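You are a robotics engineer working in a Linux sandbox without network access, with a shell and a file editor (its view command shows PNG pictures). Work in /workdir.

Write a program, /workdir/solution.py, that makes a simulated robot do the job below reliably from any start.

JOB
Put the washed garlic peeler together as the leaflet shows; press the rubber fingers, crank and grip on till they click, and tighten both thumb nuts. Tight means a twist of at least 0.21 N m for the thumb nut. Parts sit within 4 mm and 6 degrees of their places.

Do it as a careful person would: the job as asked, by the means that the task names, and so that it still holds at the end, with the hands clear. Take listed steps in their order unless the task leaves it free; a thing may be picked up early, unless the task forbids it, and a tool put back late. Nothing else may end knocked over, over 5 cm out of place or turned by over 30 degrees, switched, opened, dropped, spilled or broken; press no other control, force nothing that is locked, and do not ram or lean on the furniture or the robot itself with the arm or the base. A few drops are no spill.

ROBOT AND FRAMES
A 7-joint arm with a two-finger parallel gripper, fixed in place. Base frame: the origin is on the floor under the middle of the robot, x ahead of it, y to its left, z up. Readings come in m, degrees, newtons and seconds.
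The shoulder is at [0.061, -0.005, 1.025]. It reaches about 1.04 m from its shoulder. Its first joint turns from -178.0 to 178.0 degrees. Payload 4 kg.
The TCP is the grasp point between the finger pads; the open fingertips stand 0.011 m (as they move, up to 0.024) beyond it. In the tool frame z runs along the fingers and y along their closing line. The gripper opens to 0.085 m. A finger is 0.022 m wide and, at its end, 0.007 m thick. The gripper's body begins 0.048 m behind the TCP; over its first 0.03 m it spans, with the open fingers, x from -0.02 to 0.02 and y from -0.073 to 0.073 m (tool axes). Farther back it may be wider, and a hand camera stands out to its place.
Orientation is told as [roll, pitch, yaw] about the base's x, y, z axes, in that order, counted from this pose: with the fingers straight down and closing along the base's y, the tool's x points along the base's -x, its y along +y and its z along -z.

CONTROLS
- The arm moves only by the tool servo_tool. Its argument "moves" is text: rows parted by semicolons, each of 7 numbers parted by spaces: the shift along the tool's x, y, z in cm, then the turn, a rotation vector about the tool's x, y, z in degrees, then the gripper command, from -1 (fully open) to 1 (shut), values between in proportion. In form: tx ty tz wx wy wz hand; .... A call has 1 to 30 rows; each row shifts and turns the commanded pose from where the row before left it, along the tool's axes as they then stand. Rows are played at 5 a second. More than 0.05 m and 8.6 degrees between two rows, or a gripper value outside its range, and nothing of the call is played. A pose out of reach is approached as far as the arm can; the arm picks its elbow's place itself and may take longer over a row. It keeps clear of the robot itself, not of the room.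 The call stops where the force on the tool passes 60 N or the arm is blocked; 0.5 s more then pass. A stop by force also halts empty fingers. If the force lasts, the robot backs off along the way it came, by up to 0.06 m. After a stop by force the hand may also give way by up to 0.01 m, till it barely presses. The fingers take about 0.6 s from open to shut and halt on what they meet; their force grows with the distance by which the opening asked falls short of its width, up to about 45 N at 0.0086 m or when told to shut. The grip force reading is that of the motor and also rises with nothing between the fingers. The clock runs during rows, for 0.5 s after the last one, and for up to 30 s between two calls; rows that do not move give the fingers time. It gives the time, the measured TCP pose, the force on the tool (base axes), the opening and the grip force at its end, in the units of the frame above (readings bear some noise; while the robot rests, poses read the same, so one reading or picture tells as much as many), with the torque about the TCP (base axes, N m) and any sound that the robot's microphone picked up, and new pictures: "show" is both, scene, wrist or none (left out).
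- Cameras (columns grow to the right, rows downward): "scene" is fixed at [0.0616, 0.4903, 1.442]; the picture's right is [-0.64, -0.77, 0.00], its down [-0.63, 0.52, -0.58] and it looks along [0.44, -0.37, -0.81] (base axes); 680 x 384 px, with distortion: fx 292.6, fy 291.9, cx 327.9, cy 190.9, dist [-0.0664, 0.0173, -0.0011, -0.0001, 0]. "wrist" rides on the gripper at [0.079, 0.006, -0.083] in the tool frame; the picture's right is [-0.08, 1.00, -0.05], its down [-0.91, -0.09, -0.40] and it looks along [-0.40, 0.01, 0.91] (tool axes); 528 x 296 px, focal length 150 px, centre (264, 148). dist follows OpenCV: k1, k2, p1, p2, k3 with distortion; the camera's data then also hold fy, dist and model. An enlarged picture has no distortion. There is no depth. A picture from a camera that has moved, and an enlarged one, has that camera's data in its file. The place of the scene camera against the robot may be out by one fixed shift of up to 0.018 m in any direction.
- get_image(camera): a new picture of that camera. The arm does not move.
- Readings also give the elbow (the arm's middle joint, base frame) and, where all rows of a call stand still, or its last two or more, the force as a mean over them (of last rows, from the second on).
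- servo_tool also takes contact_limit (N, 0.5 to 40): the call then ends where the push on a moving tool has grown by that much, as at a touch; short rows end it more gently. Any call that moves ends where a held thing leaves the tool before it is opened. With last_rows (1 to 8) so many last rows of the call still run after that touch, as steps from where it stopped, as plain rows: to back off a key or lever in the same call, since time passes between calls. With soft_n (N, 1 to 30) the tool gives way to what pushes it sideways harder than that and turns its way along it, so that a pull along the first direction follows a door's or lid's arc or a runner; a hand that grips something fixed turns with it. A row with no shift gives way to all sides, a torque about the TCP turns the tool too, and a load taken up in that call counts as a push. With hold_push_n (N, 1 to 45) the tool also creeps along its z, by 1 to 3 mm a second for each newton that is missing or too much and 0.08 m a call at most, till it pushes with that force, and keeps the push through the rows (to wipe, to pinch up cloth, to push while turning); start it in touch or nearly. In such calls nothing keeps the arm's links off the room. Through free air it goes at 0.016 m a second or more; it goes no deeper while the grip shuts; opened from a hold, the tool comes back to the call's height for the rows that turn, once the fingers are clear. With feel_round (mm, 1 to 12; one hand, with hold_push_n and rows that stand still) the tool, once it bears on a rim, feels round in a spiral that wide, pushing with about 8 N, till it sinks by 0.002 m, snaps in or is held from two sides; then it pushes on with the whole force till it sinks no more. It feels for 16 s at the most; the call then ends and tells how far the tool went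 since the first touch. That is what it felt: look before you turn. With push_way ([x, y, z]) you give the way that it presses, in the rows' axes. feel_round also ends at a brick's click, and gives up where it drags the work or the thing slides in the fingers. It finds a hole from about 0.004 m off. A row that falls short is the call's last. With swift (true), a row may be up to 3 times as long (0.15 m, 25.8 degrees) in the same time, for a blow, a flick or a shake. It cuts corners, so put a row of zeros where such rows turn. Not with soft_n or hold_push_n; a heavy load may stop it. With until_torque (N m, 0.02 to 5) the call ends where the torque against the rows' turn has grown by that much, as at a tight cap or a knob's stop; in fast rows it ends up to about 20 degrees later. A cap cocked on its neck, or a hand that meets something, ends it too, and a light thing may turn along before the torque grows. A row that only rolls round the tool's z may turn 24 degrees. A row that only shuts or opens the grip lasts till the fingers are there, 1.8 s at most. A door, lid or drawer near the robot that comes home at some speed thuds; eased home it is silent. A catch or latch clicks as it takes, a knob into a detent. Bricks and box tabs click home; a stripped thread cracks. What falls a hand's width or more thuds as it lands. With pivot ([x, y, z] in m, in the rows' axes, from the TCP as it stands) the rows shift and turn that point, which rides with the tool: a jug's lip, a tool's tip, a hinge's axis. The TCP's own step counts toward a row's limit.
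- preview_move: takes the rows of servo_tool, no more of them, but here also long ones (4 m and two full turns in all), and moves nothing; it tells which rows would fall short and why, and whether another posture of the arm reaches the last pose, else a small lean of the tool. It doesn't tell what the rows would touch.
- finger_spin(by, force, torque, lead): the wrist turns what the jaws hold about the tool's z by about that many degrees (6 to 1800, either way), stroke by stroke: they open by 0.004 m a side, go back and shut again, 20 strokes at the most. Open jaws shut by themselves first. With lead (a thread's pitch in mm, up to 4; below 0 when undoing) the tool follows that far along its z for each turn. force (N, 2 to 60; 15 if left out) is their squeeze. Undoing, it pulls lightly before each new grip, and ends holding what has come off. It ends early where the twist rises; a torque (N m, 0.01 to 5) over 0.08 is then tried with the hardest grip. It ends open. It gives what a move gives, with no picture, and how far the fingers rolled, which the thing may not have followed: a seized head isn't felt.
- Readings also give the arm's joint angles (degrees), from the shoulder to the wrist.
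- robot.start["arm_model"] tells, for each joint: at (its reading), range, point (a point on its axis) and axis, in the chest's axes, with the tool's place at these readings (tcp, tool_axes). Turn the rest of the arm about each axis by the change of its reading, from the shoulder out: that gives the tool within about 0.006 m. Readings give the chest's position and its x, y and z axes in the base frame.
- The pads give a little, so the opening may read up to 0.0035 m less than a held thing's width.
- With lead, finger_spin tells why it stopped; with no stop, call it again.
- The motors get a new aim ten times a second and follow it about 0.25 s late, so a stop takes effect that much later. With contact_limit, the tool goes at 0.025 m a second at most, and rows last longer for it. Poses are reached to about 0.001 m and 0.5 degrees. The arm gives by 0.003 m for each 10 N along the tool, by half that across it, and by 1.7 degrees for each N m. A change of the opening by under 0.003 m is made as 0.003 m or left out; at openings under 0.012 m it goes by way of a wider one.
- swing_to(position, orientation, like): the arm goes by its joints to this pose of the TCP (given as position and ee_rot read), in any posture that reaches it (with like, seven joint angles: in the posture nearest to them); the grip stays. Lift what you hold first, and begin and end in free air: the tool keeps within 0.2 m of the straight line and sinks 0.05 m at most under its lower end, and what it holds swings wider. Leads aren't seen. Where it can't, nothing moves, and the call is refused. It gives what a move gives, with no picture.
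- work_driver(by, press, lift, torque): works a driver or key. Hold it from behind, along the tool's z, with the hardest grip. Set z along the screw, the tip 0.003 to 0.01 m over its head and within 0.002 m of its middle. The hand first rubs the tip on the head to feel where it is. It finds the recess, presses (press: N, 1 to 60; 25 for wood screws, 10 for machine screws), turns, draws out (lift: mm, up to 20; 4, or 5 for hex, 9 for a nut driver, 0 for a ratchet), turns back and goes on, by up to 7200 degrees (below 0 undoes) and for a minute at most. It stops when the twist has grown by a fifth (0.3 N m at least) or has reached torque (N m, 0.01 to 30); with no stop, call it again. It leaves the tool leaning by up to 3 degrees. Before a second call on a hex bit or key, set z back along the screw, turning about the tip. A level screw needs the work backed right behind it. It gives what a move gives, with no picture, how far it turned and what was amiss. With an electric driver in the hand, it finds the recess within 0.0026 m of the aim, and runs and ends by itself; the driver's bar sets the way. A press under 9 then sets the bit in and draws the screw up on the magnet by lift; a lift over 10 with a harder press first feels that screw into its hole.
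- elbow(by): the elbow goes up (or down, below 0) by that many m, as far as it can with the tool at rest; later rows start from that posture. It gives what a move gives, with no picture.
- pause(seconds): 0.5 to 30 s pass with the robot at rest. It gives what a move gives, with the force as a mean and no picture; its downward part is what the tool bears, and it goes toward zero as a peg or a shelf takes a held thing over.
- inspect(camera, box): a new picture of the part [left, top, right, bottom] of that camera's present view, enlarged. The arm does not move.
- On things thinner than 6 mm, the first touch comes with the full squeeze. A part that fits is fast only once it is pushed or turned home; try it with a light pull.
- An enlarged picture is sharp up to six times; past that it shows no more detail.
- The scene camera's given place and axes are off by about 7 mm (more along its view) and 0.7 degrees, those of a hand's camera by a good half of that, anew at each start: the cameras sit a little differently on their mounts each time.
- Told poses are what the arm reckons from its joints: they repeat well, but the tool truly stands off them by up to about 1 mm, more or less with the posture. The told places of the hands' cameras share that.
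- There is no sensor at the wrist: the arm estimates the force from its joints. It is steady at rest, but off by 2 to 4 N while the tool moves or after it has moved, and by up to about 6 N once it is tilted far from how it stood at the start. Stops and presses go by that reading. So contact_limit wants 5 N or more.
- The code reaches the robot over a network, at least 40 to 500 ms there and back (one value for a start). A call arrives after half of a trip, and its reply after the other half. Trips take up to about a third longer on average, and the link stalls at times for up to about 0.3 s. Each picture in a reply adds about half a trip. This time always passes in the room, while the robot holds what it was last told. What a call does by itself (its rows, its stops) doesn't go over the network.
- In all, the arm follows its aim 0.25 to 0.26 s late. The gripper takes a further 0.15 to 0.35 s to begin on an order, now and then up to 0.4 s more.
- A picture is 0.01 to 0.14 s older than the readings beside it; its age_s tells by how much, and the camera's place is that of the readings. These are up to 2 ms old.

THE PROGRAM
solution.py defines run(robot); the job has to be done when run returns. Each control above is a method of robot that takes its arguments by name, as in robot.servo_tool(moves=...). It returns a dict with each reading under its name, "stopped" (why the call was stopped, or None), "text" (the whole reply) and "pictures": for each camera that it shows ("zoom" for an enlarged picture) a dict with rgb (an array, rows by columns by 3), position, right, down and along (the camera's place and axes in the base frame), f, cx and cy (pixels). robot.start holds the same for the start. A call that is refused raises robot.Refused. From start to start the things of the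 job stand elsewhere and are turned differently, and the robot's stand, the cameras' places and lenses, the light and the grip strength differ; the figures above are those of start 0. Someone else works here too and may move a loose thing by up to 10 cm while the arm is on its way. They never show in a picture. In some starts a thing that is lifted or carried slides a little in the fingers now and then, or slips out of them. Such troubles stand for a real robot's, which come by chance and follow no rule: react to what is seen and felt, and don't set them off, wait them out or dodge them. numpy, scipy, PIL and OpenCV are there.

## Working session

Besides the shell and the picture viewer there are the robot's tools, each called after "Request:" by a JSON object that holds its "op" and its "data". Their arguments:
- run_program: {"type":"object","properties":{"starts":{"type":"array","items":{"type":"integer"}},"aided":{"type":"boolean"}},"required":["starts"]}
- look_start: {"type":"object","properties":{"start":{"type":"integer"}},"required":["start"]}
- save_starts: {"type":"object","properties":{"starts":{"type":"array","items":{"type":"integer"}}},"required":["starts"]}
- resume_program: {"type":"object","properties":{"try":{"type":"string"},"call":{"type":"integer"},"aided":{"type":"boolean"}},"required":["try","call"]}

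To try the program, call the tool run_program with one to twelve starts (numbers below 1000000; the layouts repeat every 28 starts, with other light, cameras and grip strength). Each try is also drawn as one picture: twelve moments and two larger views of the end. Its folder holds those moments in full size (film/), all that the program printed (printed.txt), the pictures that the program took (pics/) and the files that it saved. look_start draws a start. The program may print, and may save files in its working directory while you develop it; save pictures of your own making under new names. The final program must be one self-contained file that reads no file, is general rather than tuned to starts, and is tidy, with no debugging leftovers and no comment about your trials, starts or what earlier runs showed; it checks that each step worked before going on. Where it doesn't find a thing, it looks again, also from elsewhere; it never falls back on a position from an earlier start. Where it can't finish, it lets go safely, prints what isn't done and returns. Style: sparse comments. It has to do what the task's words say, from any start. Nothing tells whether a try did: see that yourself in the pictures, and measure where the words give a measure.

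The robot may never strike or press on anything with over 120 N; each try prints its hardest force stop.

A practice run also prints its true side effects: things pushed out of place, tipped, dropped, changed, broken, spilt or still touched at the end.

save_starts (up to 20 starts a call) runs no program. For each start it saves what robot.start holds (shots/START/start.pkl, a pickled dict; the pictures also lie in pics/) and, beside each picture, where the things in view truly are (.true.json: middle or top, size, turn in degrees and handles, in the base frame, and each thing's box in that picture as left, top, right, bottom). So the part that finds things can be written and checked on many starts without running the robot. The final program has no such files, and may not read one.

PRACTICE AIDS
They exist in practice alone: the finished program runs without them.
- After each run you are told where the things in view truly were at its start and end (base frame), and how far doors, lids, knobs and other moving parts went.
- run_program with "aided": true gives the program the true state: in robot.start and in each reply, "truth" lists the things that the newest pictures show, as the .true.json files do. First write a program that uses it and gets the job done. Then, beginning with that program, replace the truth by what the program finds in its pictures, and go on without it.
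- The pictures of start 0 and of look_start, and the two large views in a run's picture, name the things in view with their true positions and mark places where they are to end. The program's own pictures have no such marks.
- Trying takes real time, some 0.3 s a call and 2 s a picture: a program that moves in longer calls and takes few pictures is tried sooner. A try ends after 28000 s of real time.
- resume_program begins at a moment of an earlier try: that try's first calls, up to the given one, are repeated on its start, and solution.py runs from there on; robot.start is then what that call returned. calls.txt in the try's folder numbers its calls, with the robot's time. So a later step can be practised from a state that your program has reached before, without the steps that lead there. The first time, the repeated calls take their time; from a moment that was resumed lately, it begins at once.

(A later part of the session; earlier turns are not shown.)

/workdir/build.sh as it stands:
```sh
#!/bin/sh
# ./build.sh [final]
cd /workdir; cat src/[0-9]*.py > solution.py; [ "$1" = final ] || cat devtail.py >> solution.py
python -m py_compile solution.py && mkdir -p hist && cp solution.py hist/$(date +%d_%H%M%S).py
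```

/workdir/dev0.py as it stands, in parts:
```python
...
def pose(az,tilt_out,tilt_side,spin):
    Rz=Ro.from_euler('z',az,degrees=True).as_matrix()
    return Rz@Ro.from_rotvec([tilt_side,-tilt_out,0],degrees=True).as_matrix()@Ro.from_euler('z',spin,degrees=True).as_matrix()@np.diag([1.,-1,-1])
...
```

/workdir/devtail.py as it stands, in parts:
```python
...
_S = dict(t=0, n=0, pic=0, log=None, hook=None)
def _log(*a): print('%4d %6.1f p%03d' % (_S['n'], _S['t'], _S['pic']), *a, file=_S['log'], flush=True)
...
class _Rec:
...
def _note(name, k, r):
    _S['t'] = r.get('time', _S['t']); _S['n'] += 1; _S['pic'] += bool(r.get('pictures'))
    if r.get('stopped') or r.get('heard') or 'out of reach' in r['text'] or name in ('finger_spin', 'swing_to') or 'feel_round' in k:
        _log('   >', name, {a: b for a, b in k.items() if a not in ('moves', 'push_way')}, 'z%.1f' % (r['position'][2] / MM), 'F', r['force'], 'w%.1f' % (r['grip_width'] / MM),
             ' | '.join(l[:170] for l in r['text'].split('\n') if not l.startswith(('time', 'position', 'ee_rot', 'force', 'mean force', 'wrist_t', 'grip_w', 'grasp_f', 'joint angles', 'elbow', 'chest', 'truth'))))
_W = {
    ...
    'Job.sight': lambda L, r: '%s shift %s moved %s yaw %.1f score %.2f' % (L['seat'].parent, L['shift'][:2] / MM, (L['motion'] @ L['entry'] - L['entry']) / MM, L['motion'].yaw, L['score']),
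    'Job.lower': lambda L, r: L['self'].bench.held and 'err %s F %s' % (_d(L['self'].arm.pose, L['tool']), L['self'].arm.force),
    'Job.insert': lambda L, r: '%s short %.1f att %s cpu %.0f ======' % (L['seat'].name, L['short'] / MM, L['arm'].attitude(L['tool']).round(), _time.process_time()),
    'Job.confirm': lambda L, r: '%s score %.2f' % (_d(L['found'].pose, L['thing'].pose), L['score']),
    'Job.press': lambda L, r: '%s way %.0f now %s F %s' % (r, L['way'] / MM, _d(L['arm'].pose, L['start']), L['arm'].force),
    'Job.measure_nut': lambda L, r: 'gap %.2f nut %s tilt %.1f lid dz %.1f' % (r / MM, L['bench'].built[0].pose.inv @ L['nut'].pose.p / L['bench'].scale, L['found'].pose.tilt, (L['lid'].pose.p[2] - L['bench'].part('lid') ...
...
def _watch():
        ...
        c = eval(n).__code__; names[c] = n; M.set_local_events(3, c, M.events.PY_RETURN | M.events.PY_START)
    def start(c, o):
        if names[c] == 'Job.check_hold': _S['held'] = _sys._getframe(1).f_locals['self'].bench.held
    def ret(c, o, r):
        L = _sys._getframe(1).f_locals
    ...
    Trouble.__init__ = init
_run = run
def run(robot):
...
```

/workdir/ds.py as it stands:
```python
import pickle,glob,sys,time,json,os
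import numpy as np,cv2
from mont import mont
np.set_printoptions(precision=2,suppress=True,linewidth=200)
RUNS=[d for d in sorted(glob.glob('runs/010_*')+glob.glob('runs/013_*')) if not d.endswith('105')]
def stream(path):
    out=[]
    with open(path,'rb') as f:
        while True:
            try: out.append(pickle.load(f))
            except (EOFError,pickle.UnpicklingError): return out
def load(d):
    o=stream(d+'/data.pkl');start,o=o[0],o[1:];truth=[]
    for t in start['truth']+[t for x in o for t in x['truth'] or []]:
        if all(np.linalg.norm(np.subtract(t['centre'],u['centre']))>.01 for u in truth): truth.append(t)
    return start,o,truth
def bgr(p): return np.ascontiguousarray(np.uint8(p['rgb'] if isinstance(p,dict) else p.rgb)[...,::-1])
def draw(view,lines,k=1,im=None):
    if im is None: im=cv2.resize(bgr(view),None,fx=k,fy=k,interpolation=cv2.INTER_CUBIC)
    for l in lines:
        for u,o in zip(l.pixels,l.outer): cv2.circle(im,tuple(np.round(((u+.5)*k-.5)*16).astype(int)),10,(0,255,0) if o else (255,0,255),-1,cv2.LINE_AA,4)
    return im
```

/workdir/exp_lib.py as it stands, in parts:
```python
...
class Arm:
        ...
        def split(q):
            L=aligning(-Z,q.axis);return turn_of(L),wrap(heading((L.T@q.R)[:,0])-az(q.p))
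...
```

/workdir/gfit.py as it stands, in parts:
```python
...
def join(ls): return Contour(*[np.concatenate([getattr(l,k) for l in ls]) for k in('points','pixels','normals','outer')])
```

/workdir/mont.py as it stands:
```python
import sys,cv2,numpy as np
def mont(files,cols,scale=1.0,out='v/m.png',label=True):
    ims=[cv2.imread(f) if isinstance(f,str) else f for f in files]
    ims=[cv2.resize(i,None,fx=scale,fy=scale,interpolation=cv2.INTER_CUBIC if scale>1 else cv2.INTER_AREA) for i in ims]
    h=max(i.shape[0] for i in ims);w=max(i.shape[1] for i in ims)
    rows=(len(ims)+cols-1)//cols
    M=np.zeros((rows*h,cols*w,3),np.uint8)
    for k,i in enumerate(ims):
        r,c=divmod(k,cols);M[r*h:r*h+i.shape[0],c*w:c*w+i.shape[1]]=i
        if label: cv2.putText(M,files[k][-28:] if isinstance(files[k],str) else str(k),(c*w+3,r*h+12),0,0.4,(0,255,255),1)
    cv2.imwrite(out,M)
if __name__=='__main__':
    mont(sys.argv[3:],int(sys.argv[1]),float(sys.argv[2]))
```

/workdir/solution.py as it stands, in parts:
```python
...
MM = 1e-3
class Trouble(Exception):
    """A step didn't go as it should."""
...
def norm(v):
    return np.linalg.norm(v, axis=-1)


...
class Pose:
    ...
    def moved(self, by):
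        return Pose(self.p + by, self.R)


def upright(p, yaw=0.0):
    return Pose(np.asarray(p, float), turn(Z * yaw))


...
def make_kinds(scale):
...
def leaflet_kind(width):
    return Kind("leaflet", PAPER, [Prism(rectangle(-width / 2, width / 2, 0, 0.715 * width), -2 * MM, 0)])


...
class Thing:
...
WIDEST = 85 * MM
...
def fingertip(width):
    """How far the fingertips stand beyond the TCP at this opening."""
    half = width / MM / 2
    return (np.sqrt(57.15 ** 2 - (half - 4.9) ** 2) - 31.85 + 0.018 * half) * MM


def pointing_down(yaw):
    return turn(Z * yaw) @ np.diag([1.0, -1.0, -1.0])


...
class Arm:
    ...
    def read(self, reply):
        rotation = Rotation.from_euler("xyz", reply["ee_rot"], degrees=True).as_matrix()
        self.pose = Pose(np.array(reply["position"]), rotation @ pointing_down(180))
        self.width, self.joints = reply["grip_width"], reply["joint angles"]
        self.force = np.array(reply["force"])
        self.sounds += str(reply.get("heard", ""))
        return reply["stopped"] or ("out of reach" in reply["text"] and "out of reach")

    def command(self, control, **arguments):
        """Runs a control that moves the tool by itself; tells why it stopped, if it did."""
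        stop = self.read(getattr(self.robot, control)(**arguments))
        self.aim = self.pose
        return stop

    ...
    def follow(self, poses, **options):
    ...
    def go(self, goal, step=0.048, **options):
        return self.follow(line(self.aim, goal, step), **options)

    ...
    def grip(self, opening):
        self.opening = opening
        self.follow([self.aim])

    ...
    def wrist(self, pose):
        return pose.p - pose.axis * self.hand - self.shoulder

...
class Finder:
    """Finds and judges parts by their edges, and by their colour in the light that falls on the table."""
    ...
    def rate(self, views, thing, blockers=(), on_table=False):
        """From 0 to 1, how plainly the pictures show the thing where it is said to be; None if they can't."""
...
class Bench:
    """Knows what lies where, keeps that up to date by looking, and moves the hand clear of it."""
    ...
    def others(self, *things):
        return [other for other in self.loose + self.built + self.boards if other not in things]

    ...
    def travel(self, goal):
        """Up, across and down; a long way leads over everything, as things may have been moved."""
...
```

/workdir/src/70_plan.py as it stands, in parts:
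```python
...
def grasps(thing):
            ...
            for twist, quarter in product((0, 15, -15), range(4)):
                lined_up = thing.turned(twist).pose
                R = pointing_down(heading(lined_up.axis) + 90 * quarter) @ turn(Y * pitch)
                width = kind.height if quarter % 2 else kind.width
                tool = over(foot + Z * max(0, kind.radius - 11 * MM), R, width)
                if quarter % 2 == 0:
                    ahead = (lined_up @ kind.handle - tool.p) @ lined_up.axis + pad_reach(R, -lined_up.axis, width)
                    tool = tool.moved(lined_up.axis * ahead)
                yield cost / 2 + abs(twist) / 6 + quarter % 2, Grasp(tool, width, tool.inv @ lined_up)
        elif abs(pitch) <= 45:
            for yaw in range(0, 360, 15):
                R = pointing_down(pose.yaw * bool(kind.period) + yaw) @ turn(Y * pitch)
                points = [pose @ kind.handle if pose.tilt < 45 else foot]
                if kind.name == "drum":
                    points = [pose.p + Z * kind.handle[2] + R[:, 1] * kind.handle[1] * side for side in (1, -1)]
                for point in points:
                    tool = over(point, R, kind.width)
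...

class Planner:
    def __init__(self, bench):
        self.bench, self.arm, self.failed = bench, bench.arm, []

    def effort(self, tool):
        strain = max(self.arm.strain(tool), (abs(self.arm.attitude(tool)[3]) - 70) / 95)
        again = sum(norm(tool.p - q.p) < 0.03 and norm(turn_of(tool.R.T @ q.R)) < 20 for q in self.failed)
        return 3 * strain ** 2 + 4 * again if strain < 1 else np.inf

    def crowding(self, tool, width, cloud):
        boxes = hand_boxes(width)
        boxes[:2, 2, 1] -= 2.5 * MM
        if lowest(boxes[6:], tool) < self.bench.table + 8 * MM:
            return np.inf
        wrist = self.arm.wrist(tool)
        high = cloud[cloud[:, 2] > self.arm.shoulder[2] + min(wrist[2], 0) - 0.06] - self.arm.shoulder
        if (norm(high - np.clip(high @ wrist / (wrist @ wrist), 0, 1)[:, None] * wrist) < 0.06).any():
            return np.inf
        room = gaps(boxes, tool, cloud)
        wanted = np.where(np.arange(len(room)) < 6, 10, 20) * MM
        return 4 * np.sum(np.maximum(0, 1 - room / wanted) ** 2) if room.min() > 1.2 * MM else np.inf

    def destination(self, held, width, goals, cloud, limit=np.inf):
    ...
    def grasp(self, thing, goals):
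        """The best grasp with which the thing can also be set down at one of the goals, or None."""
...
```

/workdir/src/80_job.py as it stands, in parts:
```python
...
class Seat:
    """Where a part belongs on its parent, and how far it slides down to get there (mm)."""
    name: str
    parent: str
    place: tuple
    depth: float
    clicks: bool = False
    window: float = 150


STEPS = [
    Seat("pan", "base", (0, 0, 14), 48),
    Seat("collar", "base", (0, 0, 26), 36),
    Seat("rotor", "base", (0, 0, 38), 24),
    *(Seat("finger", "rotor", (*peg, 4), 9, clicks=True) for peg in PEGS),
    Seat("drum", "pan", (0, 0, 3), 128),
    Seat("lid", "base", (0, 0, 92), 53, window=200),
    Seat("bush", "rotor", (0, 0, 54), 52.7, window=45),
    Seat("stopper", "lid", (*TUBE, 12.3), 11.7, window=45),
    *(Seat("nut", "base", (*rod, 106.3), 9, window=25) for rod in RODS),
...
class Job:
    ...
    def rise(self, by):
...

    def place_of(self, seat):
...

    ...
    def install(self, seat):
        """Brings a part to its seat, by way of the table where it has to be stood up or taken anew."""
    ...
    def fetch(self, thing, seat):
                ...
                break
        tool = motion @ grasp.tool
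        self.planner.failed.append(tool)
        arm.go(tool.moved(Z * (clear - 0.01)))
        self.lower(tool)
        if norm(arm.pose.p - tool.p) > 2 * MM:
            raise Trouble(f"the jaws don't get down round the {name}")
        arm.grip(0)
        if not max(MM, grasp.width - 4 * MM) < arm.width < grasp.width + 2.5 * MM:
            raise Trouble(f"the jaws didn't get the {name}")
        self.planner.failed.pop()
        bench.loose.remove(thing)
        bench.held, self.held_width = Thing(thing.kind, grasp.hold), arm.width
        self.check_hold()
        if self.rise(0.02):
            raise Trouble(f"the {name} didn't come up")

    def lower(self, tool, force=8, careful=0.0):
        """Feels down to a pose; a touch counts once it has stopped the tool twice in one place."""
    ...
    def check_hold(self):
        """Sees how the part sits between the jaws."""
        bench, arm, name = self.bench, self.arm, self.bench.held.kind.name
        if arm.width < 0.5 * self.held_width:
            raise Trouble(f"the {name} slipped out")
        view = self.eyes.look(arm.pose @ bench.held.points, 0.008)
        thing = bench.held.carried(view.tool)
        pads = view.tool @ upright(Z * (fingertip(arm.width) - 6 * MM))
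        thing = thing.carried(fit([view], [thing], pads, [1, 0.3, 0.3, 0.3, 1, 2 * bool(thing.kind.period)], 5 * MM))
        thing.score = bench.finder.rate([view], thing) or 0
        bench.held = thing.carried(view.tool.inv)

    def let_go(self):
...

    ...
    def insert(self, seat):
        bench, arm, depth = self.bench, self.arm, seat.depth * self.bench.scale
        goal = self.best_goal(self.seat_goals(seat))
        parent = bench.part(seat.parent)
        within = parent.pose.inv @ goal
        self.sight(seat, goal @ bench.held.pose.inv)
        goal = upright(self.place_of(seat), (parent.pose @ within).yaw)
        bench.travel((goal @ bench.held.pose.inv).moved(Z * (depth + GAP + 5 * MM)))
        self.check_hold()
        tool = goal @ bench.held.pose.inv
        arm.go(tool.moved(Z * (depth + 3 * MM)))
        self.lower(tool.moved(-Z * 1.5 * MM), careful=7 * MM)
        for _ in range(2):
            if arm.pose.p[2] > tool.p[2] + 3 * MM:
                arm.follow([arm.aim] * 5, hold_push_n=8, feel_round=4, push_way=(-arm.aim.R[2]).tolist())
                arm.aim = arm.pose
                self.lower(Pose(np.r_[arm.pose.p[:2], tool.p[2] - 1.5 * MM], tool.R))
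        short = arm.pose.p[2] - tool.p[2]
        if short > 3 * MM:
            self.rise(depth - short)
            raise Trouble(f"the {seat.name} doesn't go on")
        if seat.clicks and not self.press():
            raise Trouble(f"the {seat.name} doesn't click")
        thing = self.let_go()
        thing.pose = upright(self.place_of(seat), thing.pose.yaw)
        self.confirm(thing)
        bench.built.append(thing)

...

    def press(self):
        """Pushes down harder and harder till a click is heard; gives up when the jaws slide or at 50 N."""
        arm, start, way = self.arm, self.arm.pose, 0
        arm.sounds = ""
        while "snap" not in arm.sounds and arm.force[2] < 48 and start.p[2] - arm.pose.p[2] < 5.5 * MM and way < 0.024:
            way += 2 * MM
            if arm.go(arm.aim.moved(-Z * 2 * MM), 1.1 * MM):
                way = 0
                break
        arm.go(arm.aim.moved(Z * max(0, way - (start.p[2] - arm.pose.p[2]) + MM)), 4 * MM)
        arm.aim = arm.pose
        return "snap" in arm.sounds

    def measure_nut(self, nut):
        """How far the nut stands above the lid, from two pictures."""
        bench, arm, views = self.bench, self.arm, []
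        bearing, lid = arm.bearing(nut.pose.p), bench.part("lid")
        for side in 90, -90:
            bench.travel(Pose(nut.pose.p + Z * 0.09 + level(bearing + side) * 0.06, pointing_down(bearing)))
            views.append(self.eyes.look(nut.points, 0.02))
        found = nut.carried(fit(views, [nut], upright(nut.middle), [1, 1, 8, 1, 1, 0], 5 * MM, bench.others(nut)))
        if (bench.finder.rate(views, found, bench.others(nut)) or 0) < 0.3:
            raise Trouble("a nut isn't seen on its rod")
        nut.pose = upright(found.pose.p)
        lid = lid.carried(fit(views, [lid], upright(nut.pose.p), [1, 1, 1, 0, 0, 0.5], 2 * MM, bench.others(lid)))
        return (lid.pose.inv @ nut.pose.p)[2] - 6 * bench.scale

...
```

View /workdir/v/m.png

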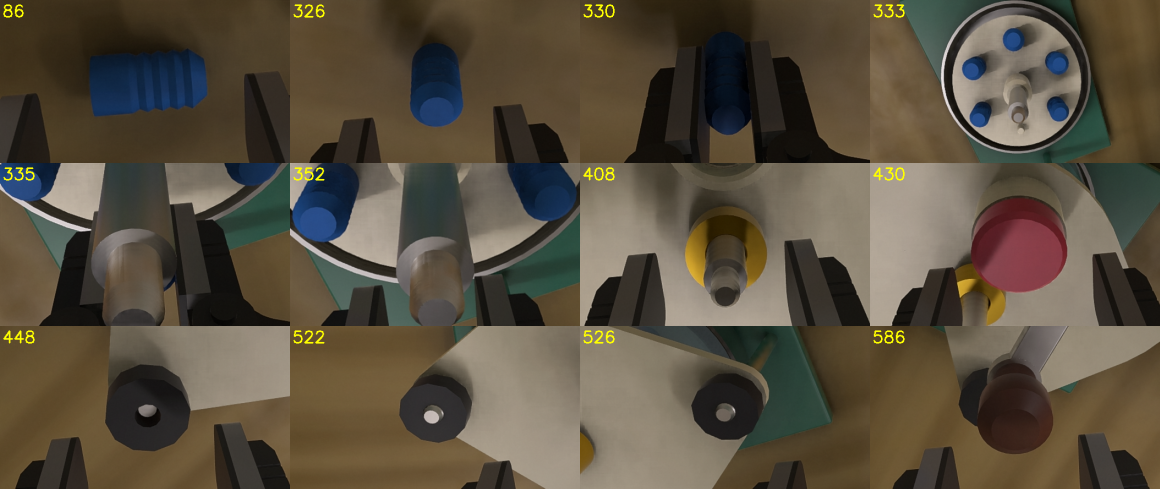

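```bash
cd /workdir && cat > rc.py <<'E'
# rc.py RUN a-b [t]  readings of calls
from ds import *
d=glob.glob('runs/'+sys.argv[1])[0];rec=stream(d+'/rec.pkl')
for span in sys.argv[2].split(','):
  a,b=map(int,span.split('-')) if '-' in span else (int(span),)*2
  for n in range(a,b+1):
    name,k,r=rec[n]
    if isinstance(r,str): print(n,name,'REFUSED',r);continue
    if name in('inspect','get_image'): print(n,name);continue
    rows=np.array([[float(v) for v in x.split()] for x in k['moves'].split(';')]) if 'moves' in k else np.zeros((1,7))
    print(n,name[:5],'%.1f'%r['time'],len(rows),'d',(rows[:,:3].sum(0)*10).round(1),'p',(np.array(r['position'])*1000).round(1),'F',r['force'],'T',r['wrist_torque'],'w%.1f'%(r['grip_width']*1000),'g%.0f'%r['grasp_force'],r.get('heard') or '',(r['stopped'] or '')[:400 if len(sys.argv)>3 else 50])
E
python rc.py 015_start0 87-90,131-141,403-406,422-428; python rc.py 015_start0 423 t; python rc.py 015_start4 43 t;  grep -A1 -B7 "insert bush\|insert stopper" runs/015_start4/log.txt | cut -c1-150; grep "measure_nut\|finger_spin" runs/015_start4/log.txt | cut -c1-200
```

```text
87 servo 133.3 1 d [-2.6  0.8  9.4] p [642.6 423.6 783.8] F [0.8, -2.1, 1.4] T [0.38, 0.08, 0.2] w43.0 g0  
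88 servo 135.4 7 d [-5.2  0.  19.2] p [642.2 423.6 764.1] F [-0.4, -1.2, 2.1] T [0.18, 0.01, 0.09] w43.0 g0  
89 servo 137.3 1 d [0. 0. 0.] p [642.1 423.6 764.3] F [-0.5, -0.7, 3.0] T [0.13, 0.01, 0.08] w24.5 g45  
90 servo 138.6 1 d [0. 0. 0.] p [642.1 423.6 764.2] F [-0.5, -0.8, 2.2] T [0.12, -0.02, 0.07] w32.9 g0  
131 servo 205.1 1 d [-0.1  0.2  8.9] p [544.  335.2 823.9] F [-1.0, -1.5, 0.3] T [0.35, -0.26, 0.35] w13.3 g45  
132 servo 207.4 8 d [-0.3  0.2 13.3] p [544.2 335.1 811.7] F [-0.9, -1.2, 4.4] T [0.23, -0.28, 0.26] w15.7 g44  
133 servo 208.6 2 d [-0.  0.  2.] p [544.5 335.5 811.4] F [-1.4, -1.3, 7.5] T [0.27, -0.25, 0.24] w15.7 g45  
134 servo 209.7 2 d [-0.  0.  2.] p [544.4 335.5 811. ] F [-1.6, -1.2, 9.7] T [0.19, -0.22, 0.25] w15.7 g45  
135 servo 210.8 2 d [-0.  0.  2.] p [544.4 335.6 810.8] F [-2.1, -1.4, 11.4] T [0.18, -0.19, 0.24] w15.7 g45  
136 servo 212.0 2 d [-0.  0.  2.] p [544.6 335.8 810.7] F [-3.3, -1.8, 14.4] T [0.16, -0.22, 0.23] w15.7 g45  
137 servo 213.1 2 d [-0.  0.  2.] p [544.2 336.9 810.3] F [-3.8, -2.2, 16.2] T [0.26, -0.26, 0.22] w15.7 g45  
138 servo 214.3 2 d [-0.  0.  2.] p [544.6 337.1 810.2] F [-5.6, -2.5, 19.2] T [0.27, -0.22, 0.22] w15.7 g45  
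139 servo 215.4 2 d [-0.  0.  2.] p [545.2 337.5 809.4] F [-4.4, -1.2, 21.2] T [0.16, -0.12, 0.19] w15.7 g45 snap 
140 servo 216.9 4 d [  0.1  -0.1 -12.7] p [545.  337.1 809.9] F [0.8, 1.6, 3.3] T [0.35, -0.5, 0.08] w15.7 g45  
141 servo 218.7 1 d [0. 0. 0.] p [544.9 337.1 809.8] F [-2.7, -1.0, 1.9] T [0.25, -0.43, 0.2] w22.0 g0  
403 servo 630.2 1 d [-2.1  0.   8.4] p [503.9 336.8 914.8] F [-0.7, -2.1, 0.1] T [0.53, 0.01, 0.27] w24.8 g44  
404 servo 634.4 16 d [-14.8   0.1  53.9] p [504.4 336.4 862.8] F [-0.6, -2.4, 1.6] T [0.48, -0.06, 0.21] w24.8 g44  stopped in row 16: the force on the tool changed b
405 servo 636.0 4 d [-1.3 -0.7  3.7] p [503.7 336.4 862.6] F [0.6, -2.8, 6.7] T [0.48, 0.0, 0.21] w24.8 g44  
406 servo 637.8 1 d [0. 0. 0.] p [503.4 336.3 862.6] F [-0.6, -2.9, 1.4] T [0.57, -0.01, 0.24] w33.6 g0  
422 servo 658.7 1 d [0.3 0.2 8.9] p [536.  365.7 892.7] F [0.2, -1.1, 0.0] T [0.29, -0.01, 0.12] w33.3 g45  
423 servo 660.8 8 d [ 0.1  0.1 16.3] p [536.3 366.  883.3] F [-2.3, -1.2, 1.8] T [0.25, -0.33, 0.12] w33.3 g44  stopped in row 7: the force on the tool changed by
424 servo 662.9 6 d [-0.5 -0.2  8. ] p [535.9 365.7 881.6] F [-1.0, -2.3, 2.1] T [0.44, -0.09, 0.09] w33.3 g45  stopped in row 6: the force on the tool changed by
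425 servo 664.6 5 d [-0.1  0.1  6.3] p [535.8 365.7 881.6] F [-1.0, -2.0, 2.1] T [0.42, -0.08, 0.09] w33.3 g45  stopped in row 5: the force on the tool changed by
426 servo 682.0 5 d [0. 0. 0.] p [537.1 365.8 877.5] F [-3.9, 0.3, 9.6] T [0.0, -0.21, 0.07] w33.3 g45  
427 servo 683.5 4 d [0.  0.  2.2] p [537.2 365.8 877.4] F [-4.9, 0.6, 11.7] T [0.01, -0.29, 0.07] w33.3 g45  
428 servo 685.2 1 d [0. 0. 0.] p [537.5 366.  877.4] F [-0.8, -0.5, 2.6] T [0.1, -0.33, 0.12] w42.3 g0  
423 servo 660.8 8 d [ 0.1  0.1 16.3] p [536.3 366.  883.3] F [-2.3, -1.2, 1.8] T [0.25, -0.33, 0.12] w33.3 g44  stopped in row 7: the force on the tool changed by as much as was asked; the commanded pose now lies on the row's line, as far along as the tool got
43 servo 68.9 15 d [ 0.1  0.1 50.8] p [534.2 -72.  777.4] F [3.2, 0.1, 2.8] T [-0.29, 0.45, 0.23] w16.7 g37  stopped in row 15: the force on the tool changed by as much as was asked; the commanded pose now lies on the row's line, as far along as the tool got
 408  617.0 p121 fetch bush moved [ 1.2  0.7 -0.2] yaw 0.0, tool err [-0.5 -0.6  0.2] [-0.1  0.  -0.2] width 24.8/25.0 j [ 44  36  26 122 -19  42  26]
 410  622.0 p122 sight rotor shift [0. 0.] moved [-0.5  0.   0. ] yaw 0.0 score 0.56
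 412  623.7 p123 check_hold bush change [-0.3 -0.   0.4] [ 0.  -0.1 -0. ] score 0.89 w 24.8
 414  628.6 p123 lower err [0.1 0.6 4.6] [ 0.2 -0.  -0.3] F [0.5 0.9 7.3]
 415  635.3 p123    > servo_tool {'hold_push_n': 8, 'feel_round': 4} z858.6 F [0.4, -1.0, -1.9] w24.8 joints allow a turn about the tool's z of: [160.
 416  636.8 p123 lower err [-0.1  0.2  3.3] [-0.  -0.2 -0. ] F [-1.3 -0.2  3.8]
 419  639.3 p124 confirm [0.9 2.2 0. ] [-0. -0.  0.] score 0.91
 419  639.3 p124 insert bush short 1.8 att [ 14.   6.   0. -66.] cpu 32 ======
 421  643.1 p125 grasp cost 1.2 att [  0.   0.   0. -11.] w33 r0.50
--
 432  656.5 p129 check_hold stopper change [-0.1  0.   0.2] [-0.1  0.1  0. ] score 0.94 w 32.1
 434  659.8 p129    > servo_tool {'contact_limit': 8} z877.2 F [-0.2, -0.6, 1.5] w32.1 joints allow a turn about the tool's z of: [160.0, -300.0] | st
 435  661.2 p129    > servo_tool {'contact_limit': 8} z877.3 F [-0.3, -0.4, 2.0] w32.1 joints allow a turn about the tool's z of: [160.0, -300.0] | st
 435  661.2 p129 lower err [-0.   0.2  6.5] [-0.  -0.1 -0.1] F [-0.3 -0.4  2. ]
 436  669.5 p129    > servo_tool {'hold_push_n': 8, 'feel_round': 4} z873.9 F [0.8, -0.8, 0.5] w32.1 joints allow a turn about the tool's z of: [160.0
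 437  670.9 p129 lower err [ 0.4 -0.4  3.2] [-0.  -0.4 -0. ] F [-0.5 -1.4  6.5]
 440  673.6 p130 confirm [-2.2  1.4  0. ] [ 0. -0. -0.] score 0.97
 440  673.6 p130 insert stopper short 1.7 att [  0.  -0.   0. -71.] cpu 33 ======
 442  677.1 p131 grasp cost 0.0 att [ 0.  0.  0. -5.] w27 r0.60
 465  702.8 p138 measure_nut gap 5.96 nut [ 84.    0.1 105. ] tilt 0.1 lid dz 0.8
 468  769.7 p138    > finger_spin {'by': 1572.231284458509, 'torque': 0.3, 'lead': 1.25} z861.1 F [1.2, 0.1, 0.2] w40.0 fingers rolled: 920.0 | strokes: 6
 473  778.6 p140 measure_nut gap 2.80 nut [ 83.7  -0.1 101.7] tilt 0.2 lid dz 0.8
 476  830.5 p140    > finger_spin {'by': 662.0926922998174, 'torque': 0.3, 'lead': 1.25} z857.9 F [1.1, -1.3, -0.4] w40.8 fingers rolled: 662.0 | strokes: 5
 481  838.2 p142 measure_nut gap 0.56 nut [83.9 -0.  99.5] tilt 0.1 lid dz 0.9
 503  863.9 p150 measure_nut gap 5.79 nut [-84.    0.1 105.2] tilt 0.2 lid dz 1.1
 506  932.3 p150    > finger_spin {'by': 1524.1900800970554, 'torque': 0.3, 'lead': 1.25} z860.8 F [0.5, 1.1, -0.7] w40.0 fingers rolled: 940.0 | strokes: 6
 512  942.9 p152 measure_nut gap 2.41 nut [-83.6   0.  102.3] tilt 0.1 lid dz 1.7
 515 1018.8 p152    > finger_spin {'by': 1080.0, 'torque': 0.3, 'lead': 1.25} z856.8 F [0.3, -1.3, 0.8] w40.0 fingers rolled: 876.0 | strokes: 7 | stopped: the twist at the wrist rose to the torque as
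 519 1064.3 p152    > finger_spin {'by': 1080.0, 'torque': 0.3, 'lead': 1.25} z857.9 F [0.0, 1.1, 0.8] w40.0 fingers rolled: 181.0 | strokes: 5 | stopped: the twist at the wrist rose to the torque ask
 523 1081.5 p152    > finger_spin {'by': 1080.0, 'torque': 0.3, 'lead': 1.25} z856.9 F [0.4, -0.7, 0.4] w39.2 fingers rolled: 0.0 | strokes: 2 | stopped: the twist at the wrist rose to the torque aske
 528 1086.6 p154 measure_nut gap 0.23 nut [83.3  0.3 98.6] tilt 0.2 lid dz 0.3
 532 1090.5 p156 measure_nut gap -0.02 nut [-83.8   0.1  98.8] tilt 0.2 lid dz 0.8
```

```bash
cd /workdir && head -5 runs/015_start0/calls.txt | cut -c1-150; sed -n '522,530p' runs/015_start0/calls.txt | cut -c1-120; python rc.py 015_start0 509,513,517,525-526; python - <<'E'
from ds import *
rec=stream('runs/015_start0/rec.pkl');print(rec[517][2]['text'])
E
```

```text
1 0.1 s get_image
2 6.4 s servo_tool
3 6.6 s inspect
4 7.0 s inspect
5 9.6 s servo_tool
522 1137.8 s inspect
523 1139.6 s servo_tool
524 1139.8 s inspect
525 1141.6 s servo_tool
526 1141.9 s inspect
527 1144.7 s servo_tool
528 1144.9 s inspect
529 1147.9 s servo_tool
530 1148.1 s inspect
509 finge 1084.9 1 d [0. 0. 0.] p [561.  278.5 862.2] F [0.7, -2.3, 0.2] T [0.42, -0.08, 0.21] w40.3 g0  the twist at the wrist rose to the torque asked fo
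513 finge 1111.6 1 d [0. 0. 0.] p [452.7 401.5 860.2] F [-1.1, -1.7, -0.1] T [0.48, -0.41, 0.1] w40.9 g0  the twist at the wrist rose to the torque asked fo
517 finge 1131.5 1 d [0. 0. 0.] p [561.2 278.2 862.5] F [1.2, -2.3, 1.2] T [0.44, 0.16, 0.09] w40.3 g0  the twist at the wrist rose to the torque asked fo
525 servo 1141.6 4 d [  0.1 120.1  -0.1] p [590.5 225.2 923.2] F [0.1, -1.7, -0.7] T [0.4, -0.04, 0.26] w40.3 g0  
526 inspect
time: 1131.5
position: [0.5612, 0.2782, 0.8625]
ee_rot: [0.1, -0.2, -154.9]
force: [1.2, -2.3, 1.2]
mean force: [1.09, -2.31, 1.32]
wrist_torque: [0.44, 0.16, 0.09]
grip_width: 0.0403
grasp_force: 0.0
joint angles: [28.1, 45.1, -1.6, 73.4, 1.3, 61.7, -4.7]
elbow: [0.325, 0.1359, 1.3219]
chest position: [0.0001, 0.0, 1.0248]
chest axes: [[1.0, 0.0, 0.0], [0.0, 1.0, 0.0], [0.0, 0.0, 1.0]]
fingers rolled: 1.0
strokes: 2
stopped: the twist at the wrist rose to the torque asked for
```

```bash
cd /workdir && python - <<'E'
f='src/70_plan.py';s=open(f).read()
s=s.replace('''        return 4 * np.sum(np.maximum(0, 1 - room / wanted) ** 2) if room.min() > 1.2 * MM else np.inf
''','''        if room.min() < 1.2 * MM:
            return np.inf
        eye = tool @ self.bench.eyes.mount.p
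        hidden = passes(cloud, eye, eye + 0.65 * (tool.p - eye), 0.016)
        return 4 * np.sum(np.maximum(0, 1 - room / wanted) ** 2) + 3 * hidden
''')
s=s.replace('''        wrist = self.arm.wrist(tool)
        high = cloud[cloud[:, 2] > self.arm.shoulder[2] + min(wrist[2], 0) - 0.06] - self.arm.shoulder
        if (norm(high - np.clip(high @ wrist / (wrist @ wrist), 0, 1)[:, None] * wrist) < 0.06).any():
''','''        if passes(cloud, self.arm.shoulder, self.arm.shoulder + self.arm.wrist(tool), 0.06):
''')
s=s.replace('''class Planner:''','''def passes(cloud, a, b, within):
    """Whether the line from a to b comes that near to any of the points."""
    points, way = cloud[cloud[:, 2] > min(a[2], b[2]) - within] - a, b - a
    return (norm(points - np.clip(points @ way / (way @ way), 0, 1)[:, None] * way) < within).any()


class Planner:''')
s=s.replace("yield cost / 2 + abs(twist) / 6 + quarter % 2,","yield cost / 2 + abs(twist) / 6 + quarter % 2 * 2,")
open(f,'w').write(s)

f='src/80_job.py';s=open(f).read()
s=s.replace("if not max(MM, grasp.width - 4 * MM) < arm.width","if not 0.7 * grasp.width - MM < arm.width")
s=s.replace('''2 * bool(thing.kind.period)], 5 * MM))
        thing.score = bench.finder.rate([view], thing) or 0''','''2 * bool(thing.kind.period)], 5 * MM, bench.others()))
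        thing.score = bench.finder.rate([view], thing, bench.others()) or 0''')
s=s.replace('''            if arm.pose.p[2] > tool.p[2] + 3 * MM:
                arm.follow(''','''            if arm.pose.p[2] > tool.p[2] + (3 + seat.tight) * MM:
                arm.follow(''')
s=s.replace('''        if short > 3 * MM:
''','''        if short > (3 + seat.tight) * MM:
''')
s=s.replace('''        if seat.clicks and not self.press():
            raise Trouble(f"the {seat.name} doesn't click")
        thing = self.let_go()
        thing.pose = upright(self.place_of(seat), thing.pose.yaw)
''','''        clicked = (seat.clicks or seat.tight) and self.press(30 if seat.clicks else 15)
        thing = self.let_go()
        thing.pose = upright(self.place_of(seat), thing.pose.yaw)
        if (seat.clicks or seat.tight) and not clicked and not self.press_on(thing, 52 if seat.clicks else 45) and seat.clicks:
            print(f"the {seat.name} doesn't click")
''')
a=s.index('    def press(self):');b=s.index('    def measure_nut')
s=s[:a]+'''    def press(self, force):
        """Pushes down harder and harder till a click is heard, the jaws slide, or the force is reached."""
        arm, start, way = self.arm, self.arm.pose, np.zeros(3)
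        arm.sounds = ""
        while "snap" not in arm.sounds and arm.force[2] < force and start.p[2] - arm.pose.p[2] < 7 * MM and way[2] > -0.05:
            step = np.r_[0.7 * (start.p - arm.pose.p)[:2], -3 * MM]
            way += step
            if arm.go(arm.aim.moved(step), 1.6 * MM):
                way = arm.pose.p - start.p
                break
        arm.go(arm.aim.moved(arm.pose.p - start.p - way + Z * MM), 4 * MM)
        arm.aim = arm.pose
        return "snap" in arm.sounds

    def press_on(self, thing, force):
        """Presses on a part's top with the fingertips, which straddle the shaft where that stands out."""
        arm, planner, cloud = self.arm, self.planner, self.bench.cloud(thing)
        arm.opening = 16 * MM * (thing.kind.name == "bush")
        place = thing.pose.p + Z * (thing.kind.height + fingertip(arm.opening))
        tool = min((Pose(place, pointing_down(yaw)) for yaw in range(0, 360, 15)),
                   key=lambda q: planner.effort(q) + min(20, planner.crowding(q, arm.opening, cloud)))
        self.bench.travel(tool.moved(Z * 0.016))
        self.lower(tool.moved(-Z * 3 * MM))
        clicked = self.press(force)
        self.rise(0.02)
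        return clicked

'''+s[b:]
s=s.replace('''    clicks: bool = False
''','''    clicks: bool = False
    tight: float = 0
''')
s=s.replace('52.7, window=45','52.7, tight=2, window=45').replace('11.7, window=45','11.7, tight=5, window=45')
open(f,'w').write(s)

f='devtail.py';s=open(f).read()
s=s.replace("""'%s way %.0f now %s F %s' % (r, L['way'] / MM,""","""'%s way %s now %s F %s' % (r, L['way'] / MM,""")
s=s.replace("'elbow', 'chest', 'truth')","'elbow', 'chest', 'truth', 'joints allow')").replace("l[:170] for l","l.replace('the force on the tool changed by as much as was asked','touch').split('; the commanded')[0][:170] for l")
s=s.replace("""    def start(c, o):
""","""    def start(c, o):
        if names[c] == 'Job.install' and _S.get('live'): _save(_sys._getframe(1).f_locals['self'])
""")
s=s.replace("""    'Job.lower':""","""    'Job.install': lambda L, r: None,
    'Job.lower':""")
a=s.index('_run = run')
s=s[:a]+'''def _save(job):
    b = job.bench; pack = lambda ts: [(t.kind.name, t.pose.p, t.pose.R, t.kind.points[:, 0].max() * 2) for t in ts]
    if not b.held:
        with open('states.pkl', 'ab') as f:
            _pickle.dump(dict(n=_S['n'], p=job.arm.pose.p, loose=pack(b.loose), built=pack(b.built), boards=pack(b.boards), table=b.table, scale=b.scale,
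                              error=(b.eyes.error.p, b.eyes.error.R), mount=(b.eyes.mount.p, b.eyes.mount.R), cast=b.finder.cast, known=b.known_table, left=len(job.to_do)), f)
def _stream(path):
    with open(path, 'rb') as f:
        while True:
            try: yield _pickle.load(f)
            except Exception: return
def _resume(robot):
    """Restores the program's state saved at the start of an install() in an earlier run."""
    import glob
    d, st = min(((f[:-11], s) for f in glob.glob('/workdir/runs/*/states.pkl') for s in _stream(f)), key=lambda x: norm(x[1]['p'] - robot.start['position']))
    _log('RESUME', d, st['n'], norm(st['p'] - robot.start['position'])); _S['n'] = st['n']
    first = next(_stream(d + '/rec.pkl')); now = robot.start
    robot.start = dict(first, **{k: v for k, v in now.items() if k not in ('pictures', 'arm_model')})
    def bearings(b):
        b.table, b.scale, b.known_table = st['table'], st['scale'], st['known']; b.kinds = make_kinds(b.scale)
        b.eyes.error, b.eyes.mount = Pose(*st['error']), Pose(*st['mount']); b.finder = Finder.__new__(Finder); b.finder.cast = st['cast']; b.arm.opening = b.arm.width
        for k in 'loose', 'built', 'boards': setattr(b, k, [Thing(b.kinds.get(n) or leaflet_kind(w), Pose(p, R)) for n, p, R, w in st[k]])
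    Bench.get_bearings = bearings; del STEPS[:-st['left']]
_run = run
def run(robot):
    _S['log'] = open('log.txt', 'w'); _S['live'] = True; _watch(); robot = _Rec(robot)
    try:
        if robot.start['time'] > 1 and 'experiment' in globals(): return experiment(robot)
        if robot.start['time'] > 1: _resume(robot)
        _run(robot)
    except Exception: _log(_tb.format_exc()); print(_tb.format_exc()[-600:])
    _log('END')
'''
open(f,'w').write(s)
E
cat > exp5.py <<'E'


def experiment(robot):
    first = next(_stream('/workdir/runs/015_start0/rec.pkl'))
    robot.start = dict(first, **{k: v for k, v in robot.start.items() if k not in ('pictures', 'arm_model')})
    arm = Arm(robot); arm.opening = 0.041
    tool = Pose(np.array([0.5610, 0.2785, 0.8610]), pointing_down(27))
    def sweep(tag, steps):
        out = []
        for a in steps:
            r = robot.servo_tool(moves='0 0 0 0 0 %f %f' % (a, 1 - 2 * arm.opening / WIDEST)); arm.read(r); arm.aim = arm.pose
            out.append('%.1f:%.2f%s' % (r['ee_rot'][2], r['wrist_torque'][2], r.get('heard') or ''))
        _log(tag, ' '.join(out))
    arm.go(tool.moved(Z * .03)); sweep('air', [1] * 4 + [-1] * 8 + [1] * 4)
    arm.go(tool, .005)
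    def probe():
        arm.go(Pose(np.r_[tool.p[:2], tool.p[2]], tool.R), .005); arm.grip(0); sweep('undo', [0] + [-.5] * 6 + [-2] * 4 + [-8] * 3); arm.grip(.041)
    probe()
    for torque in .3, .45, .6, .9, 1.4:
        arm.go(tool, .005); arm.command('finger_spin', by=720, torque=torque, lead=1.25); probe()
    arm.go(tool, .005); arm.grip(0); sweep('tighten', [0] + [3] * 25); arm.grip(.041); arm.go(tool.moved(Z * .1))
E
./build.sh; cat exp5.py >> solution.py
```

```text
(no output)
```

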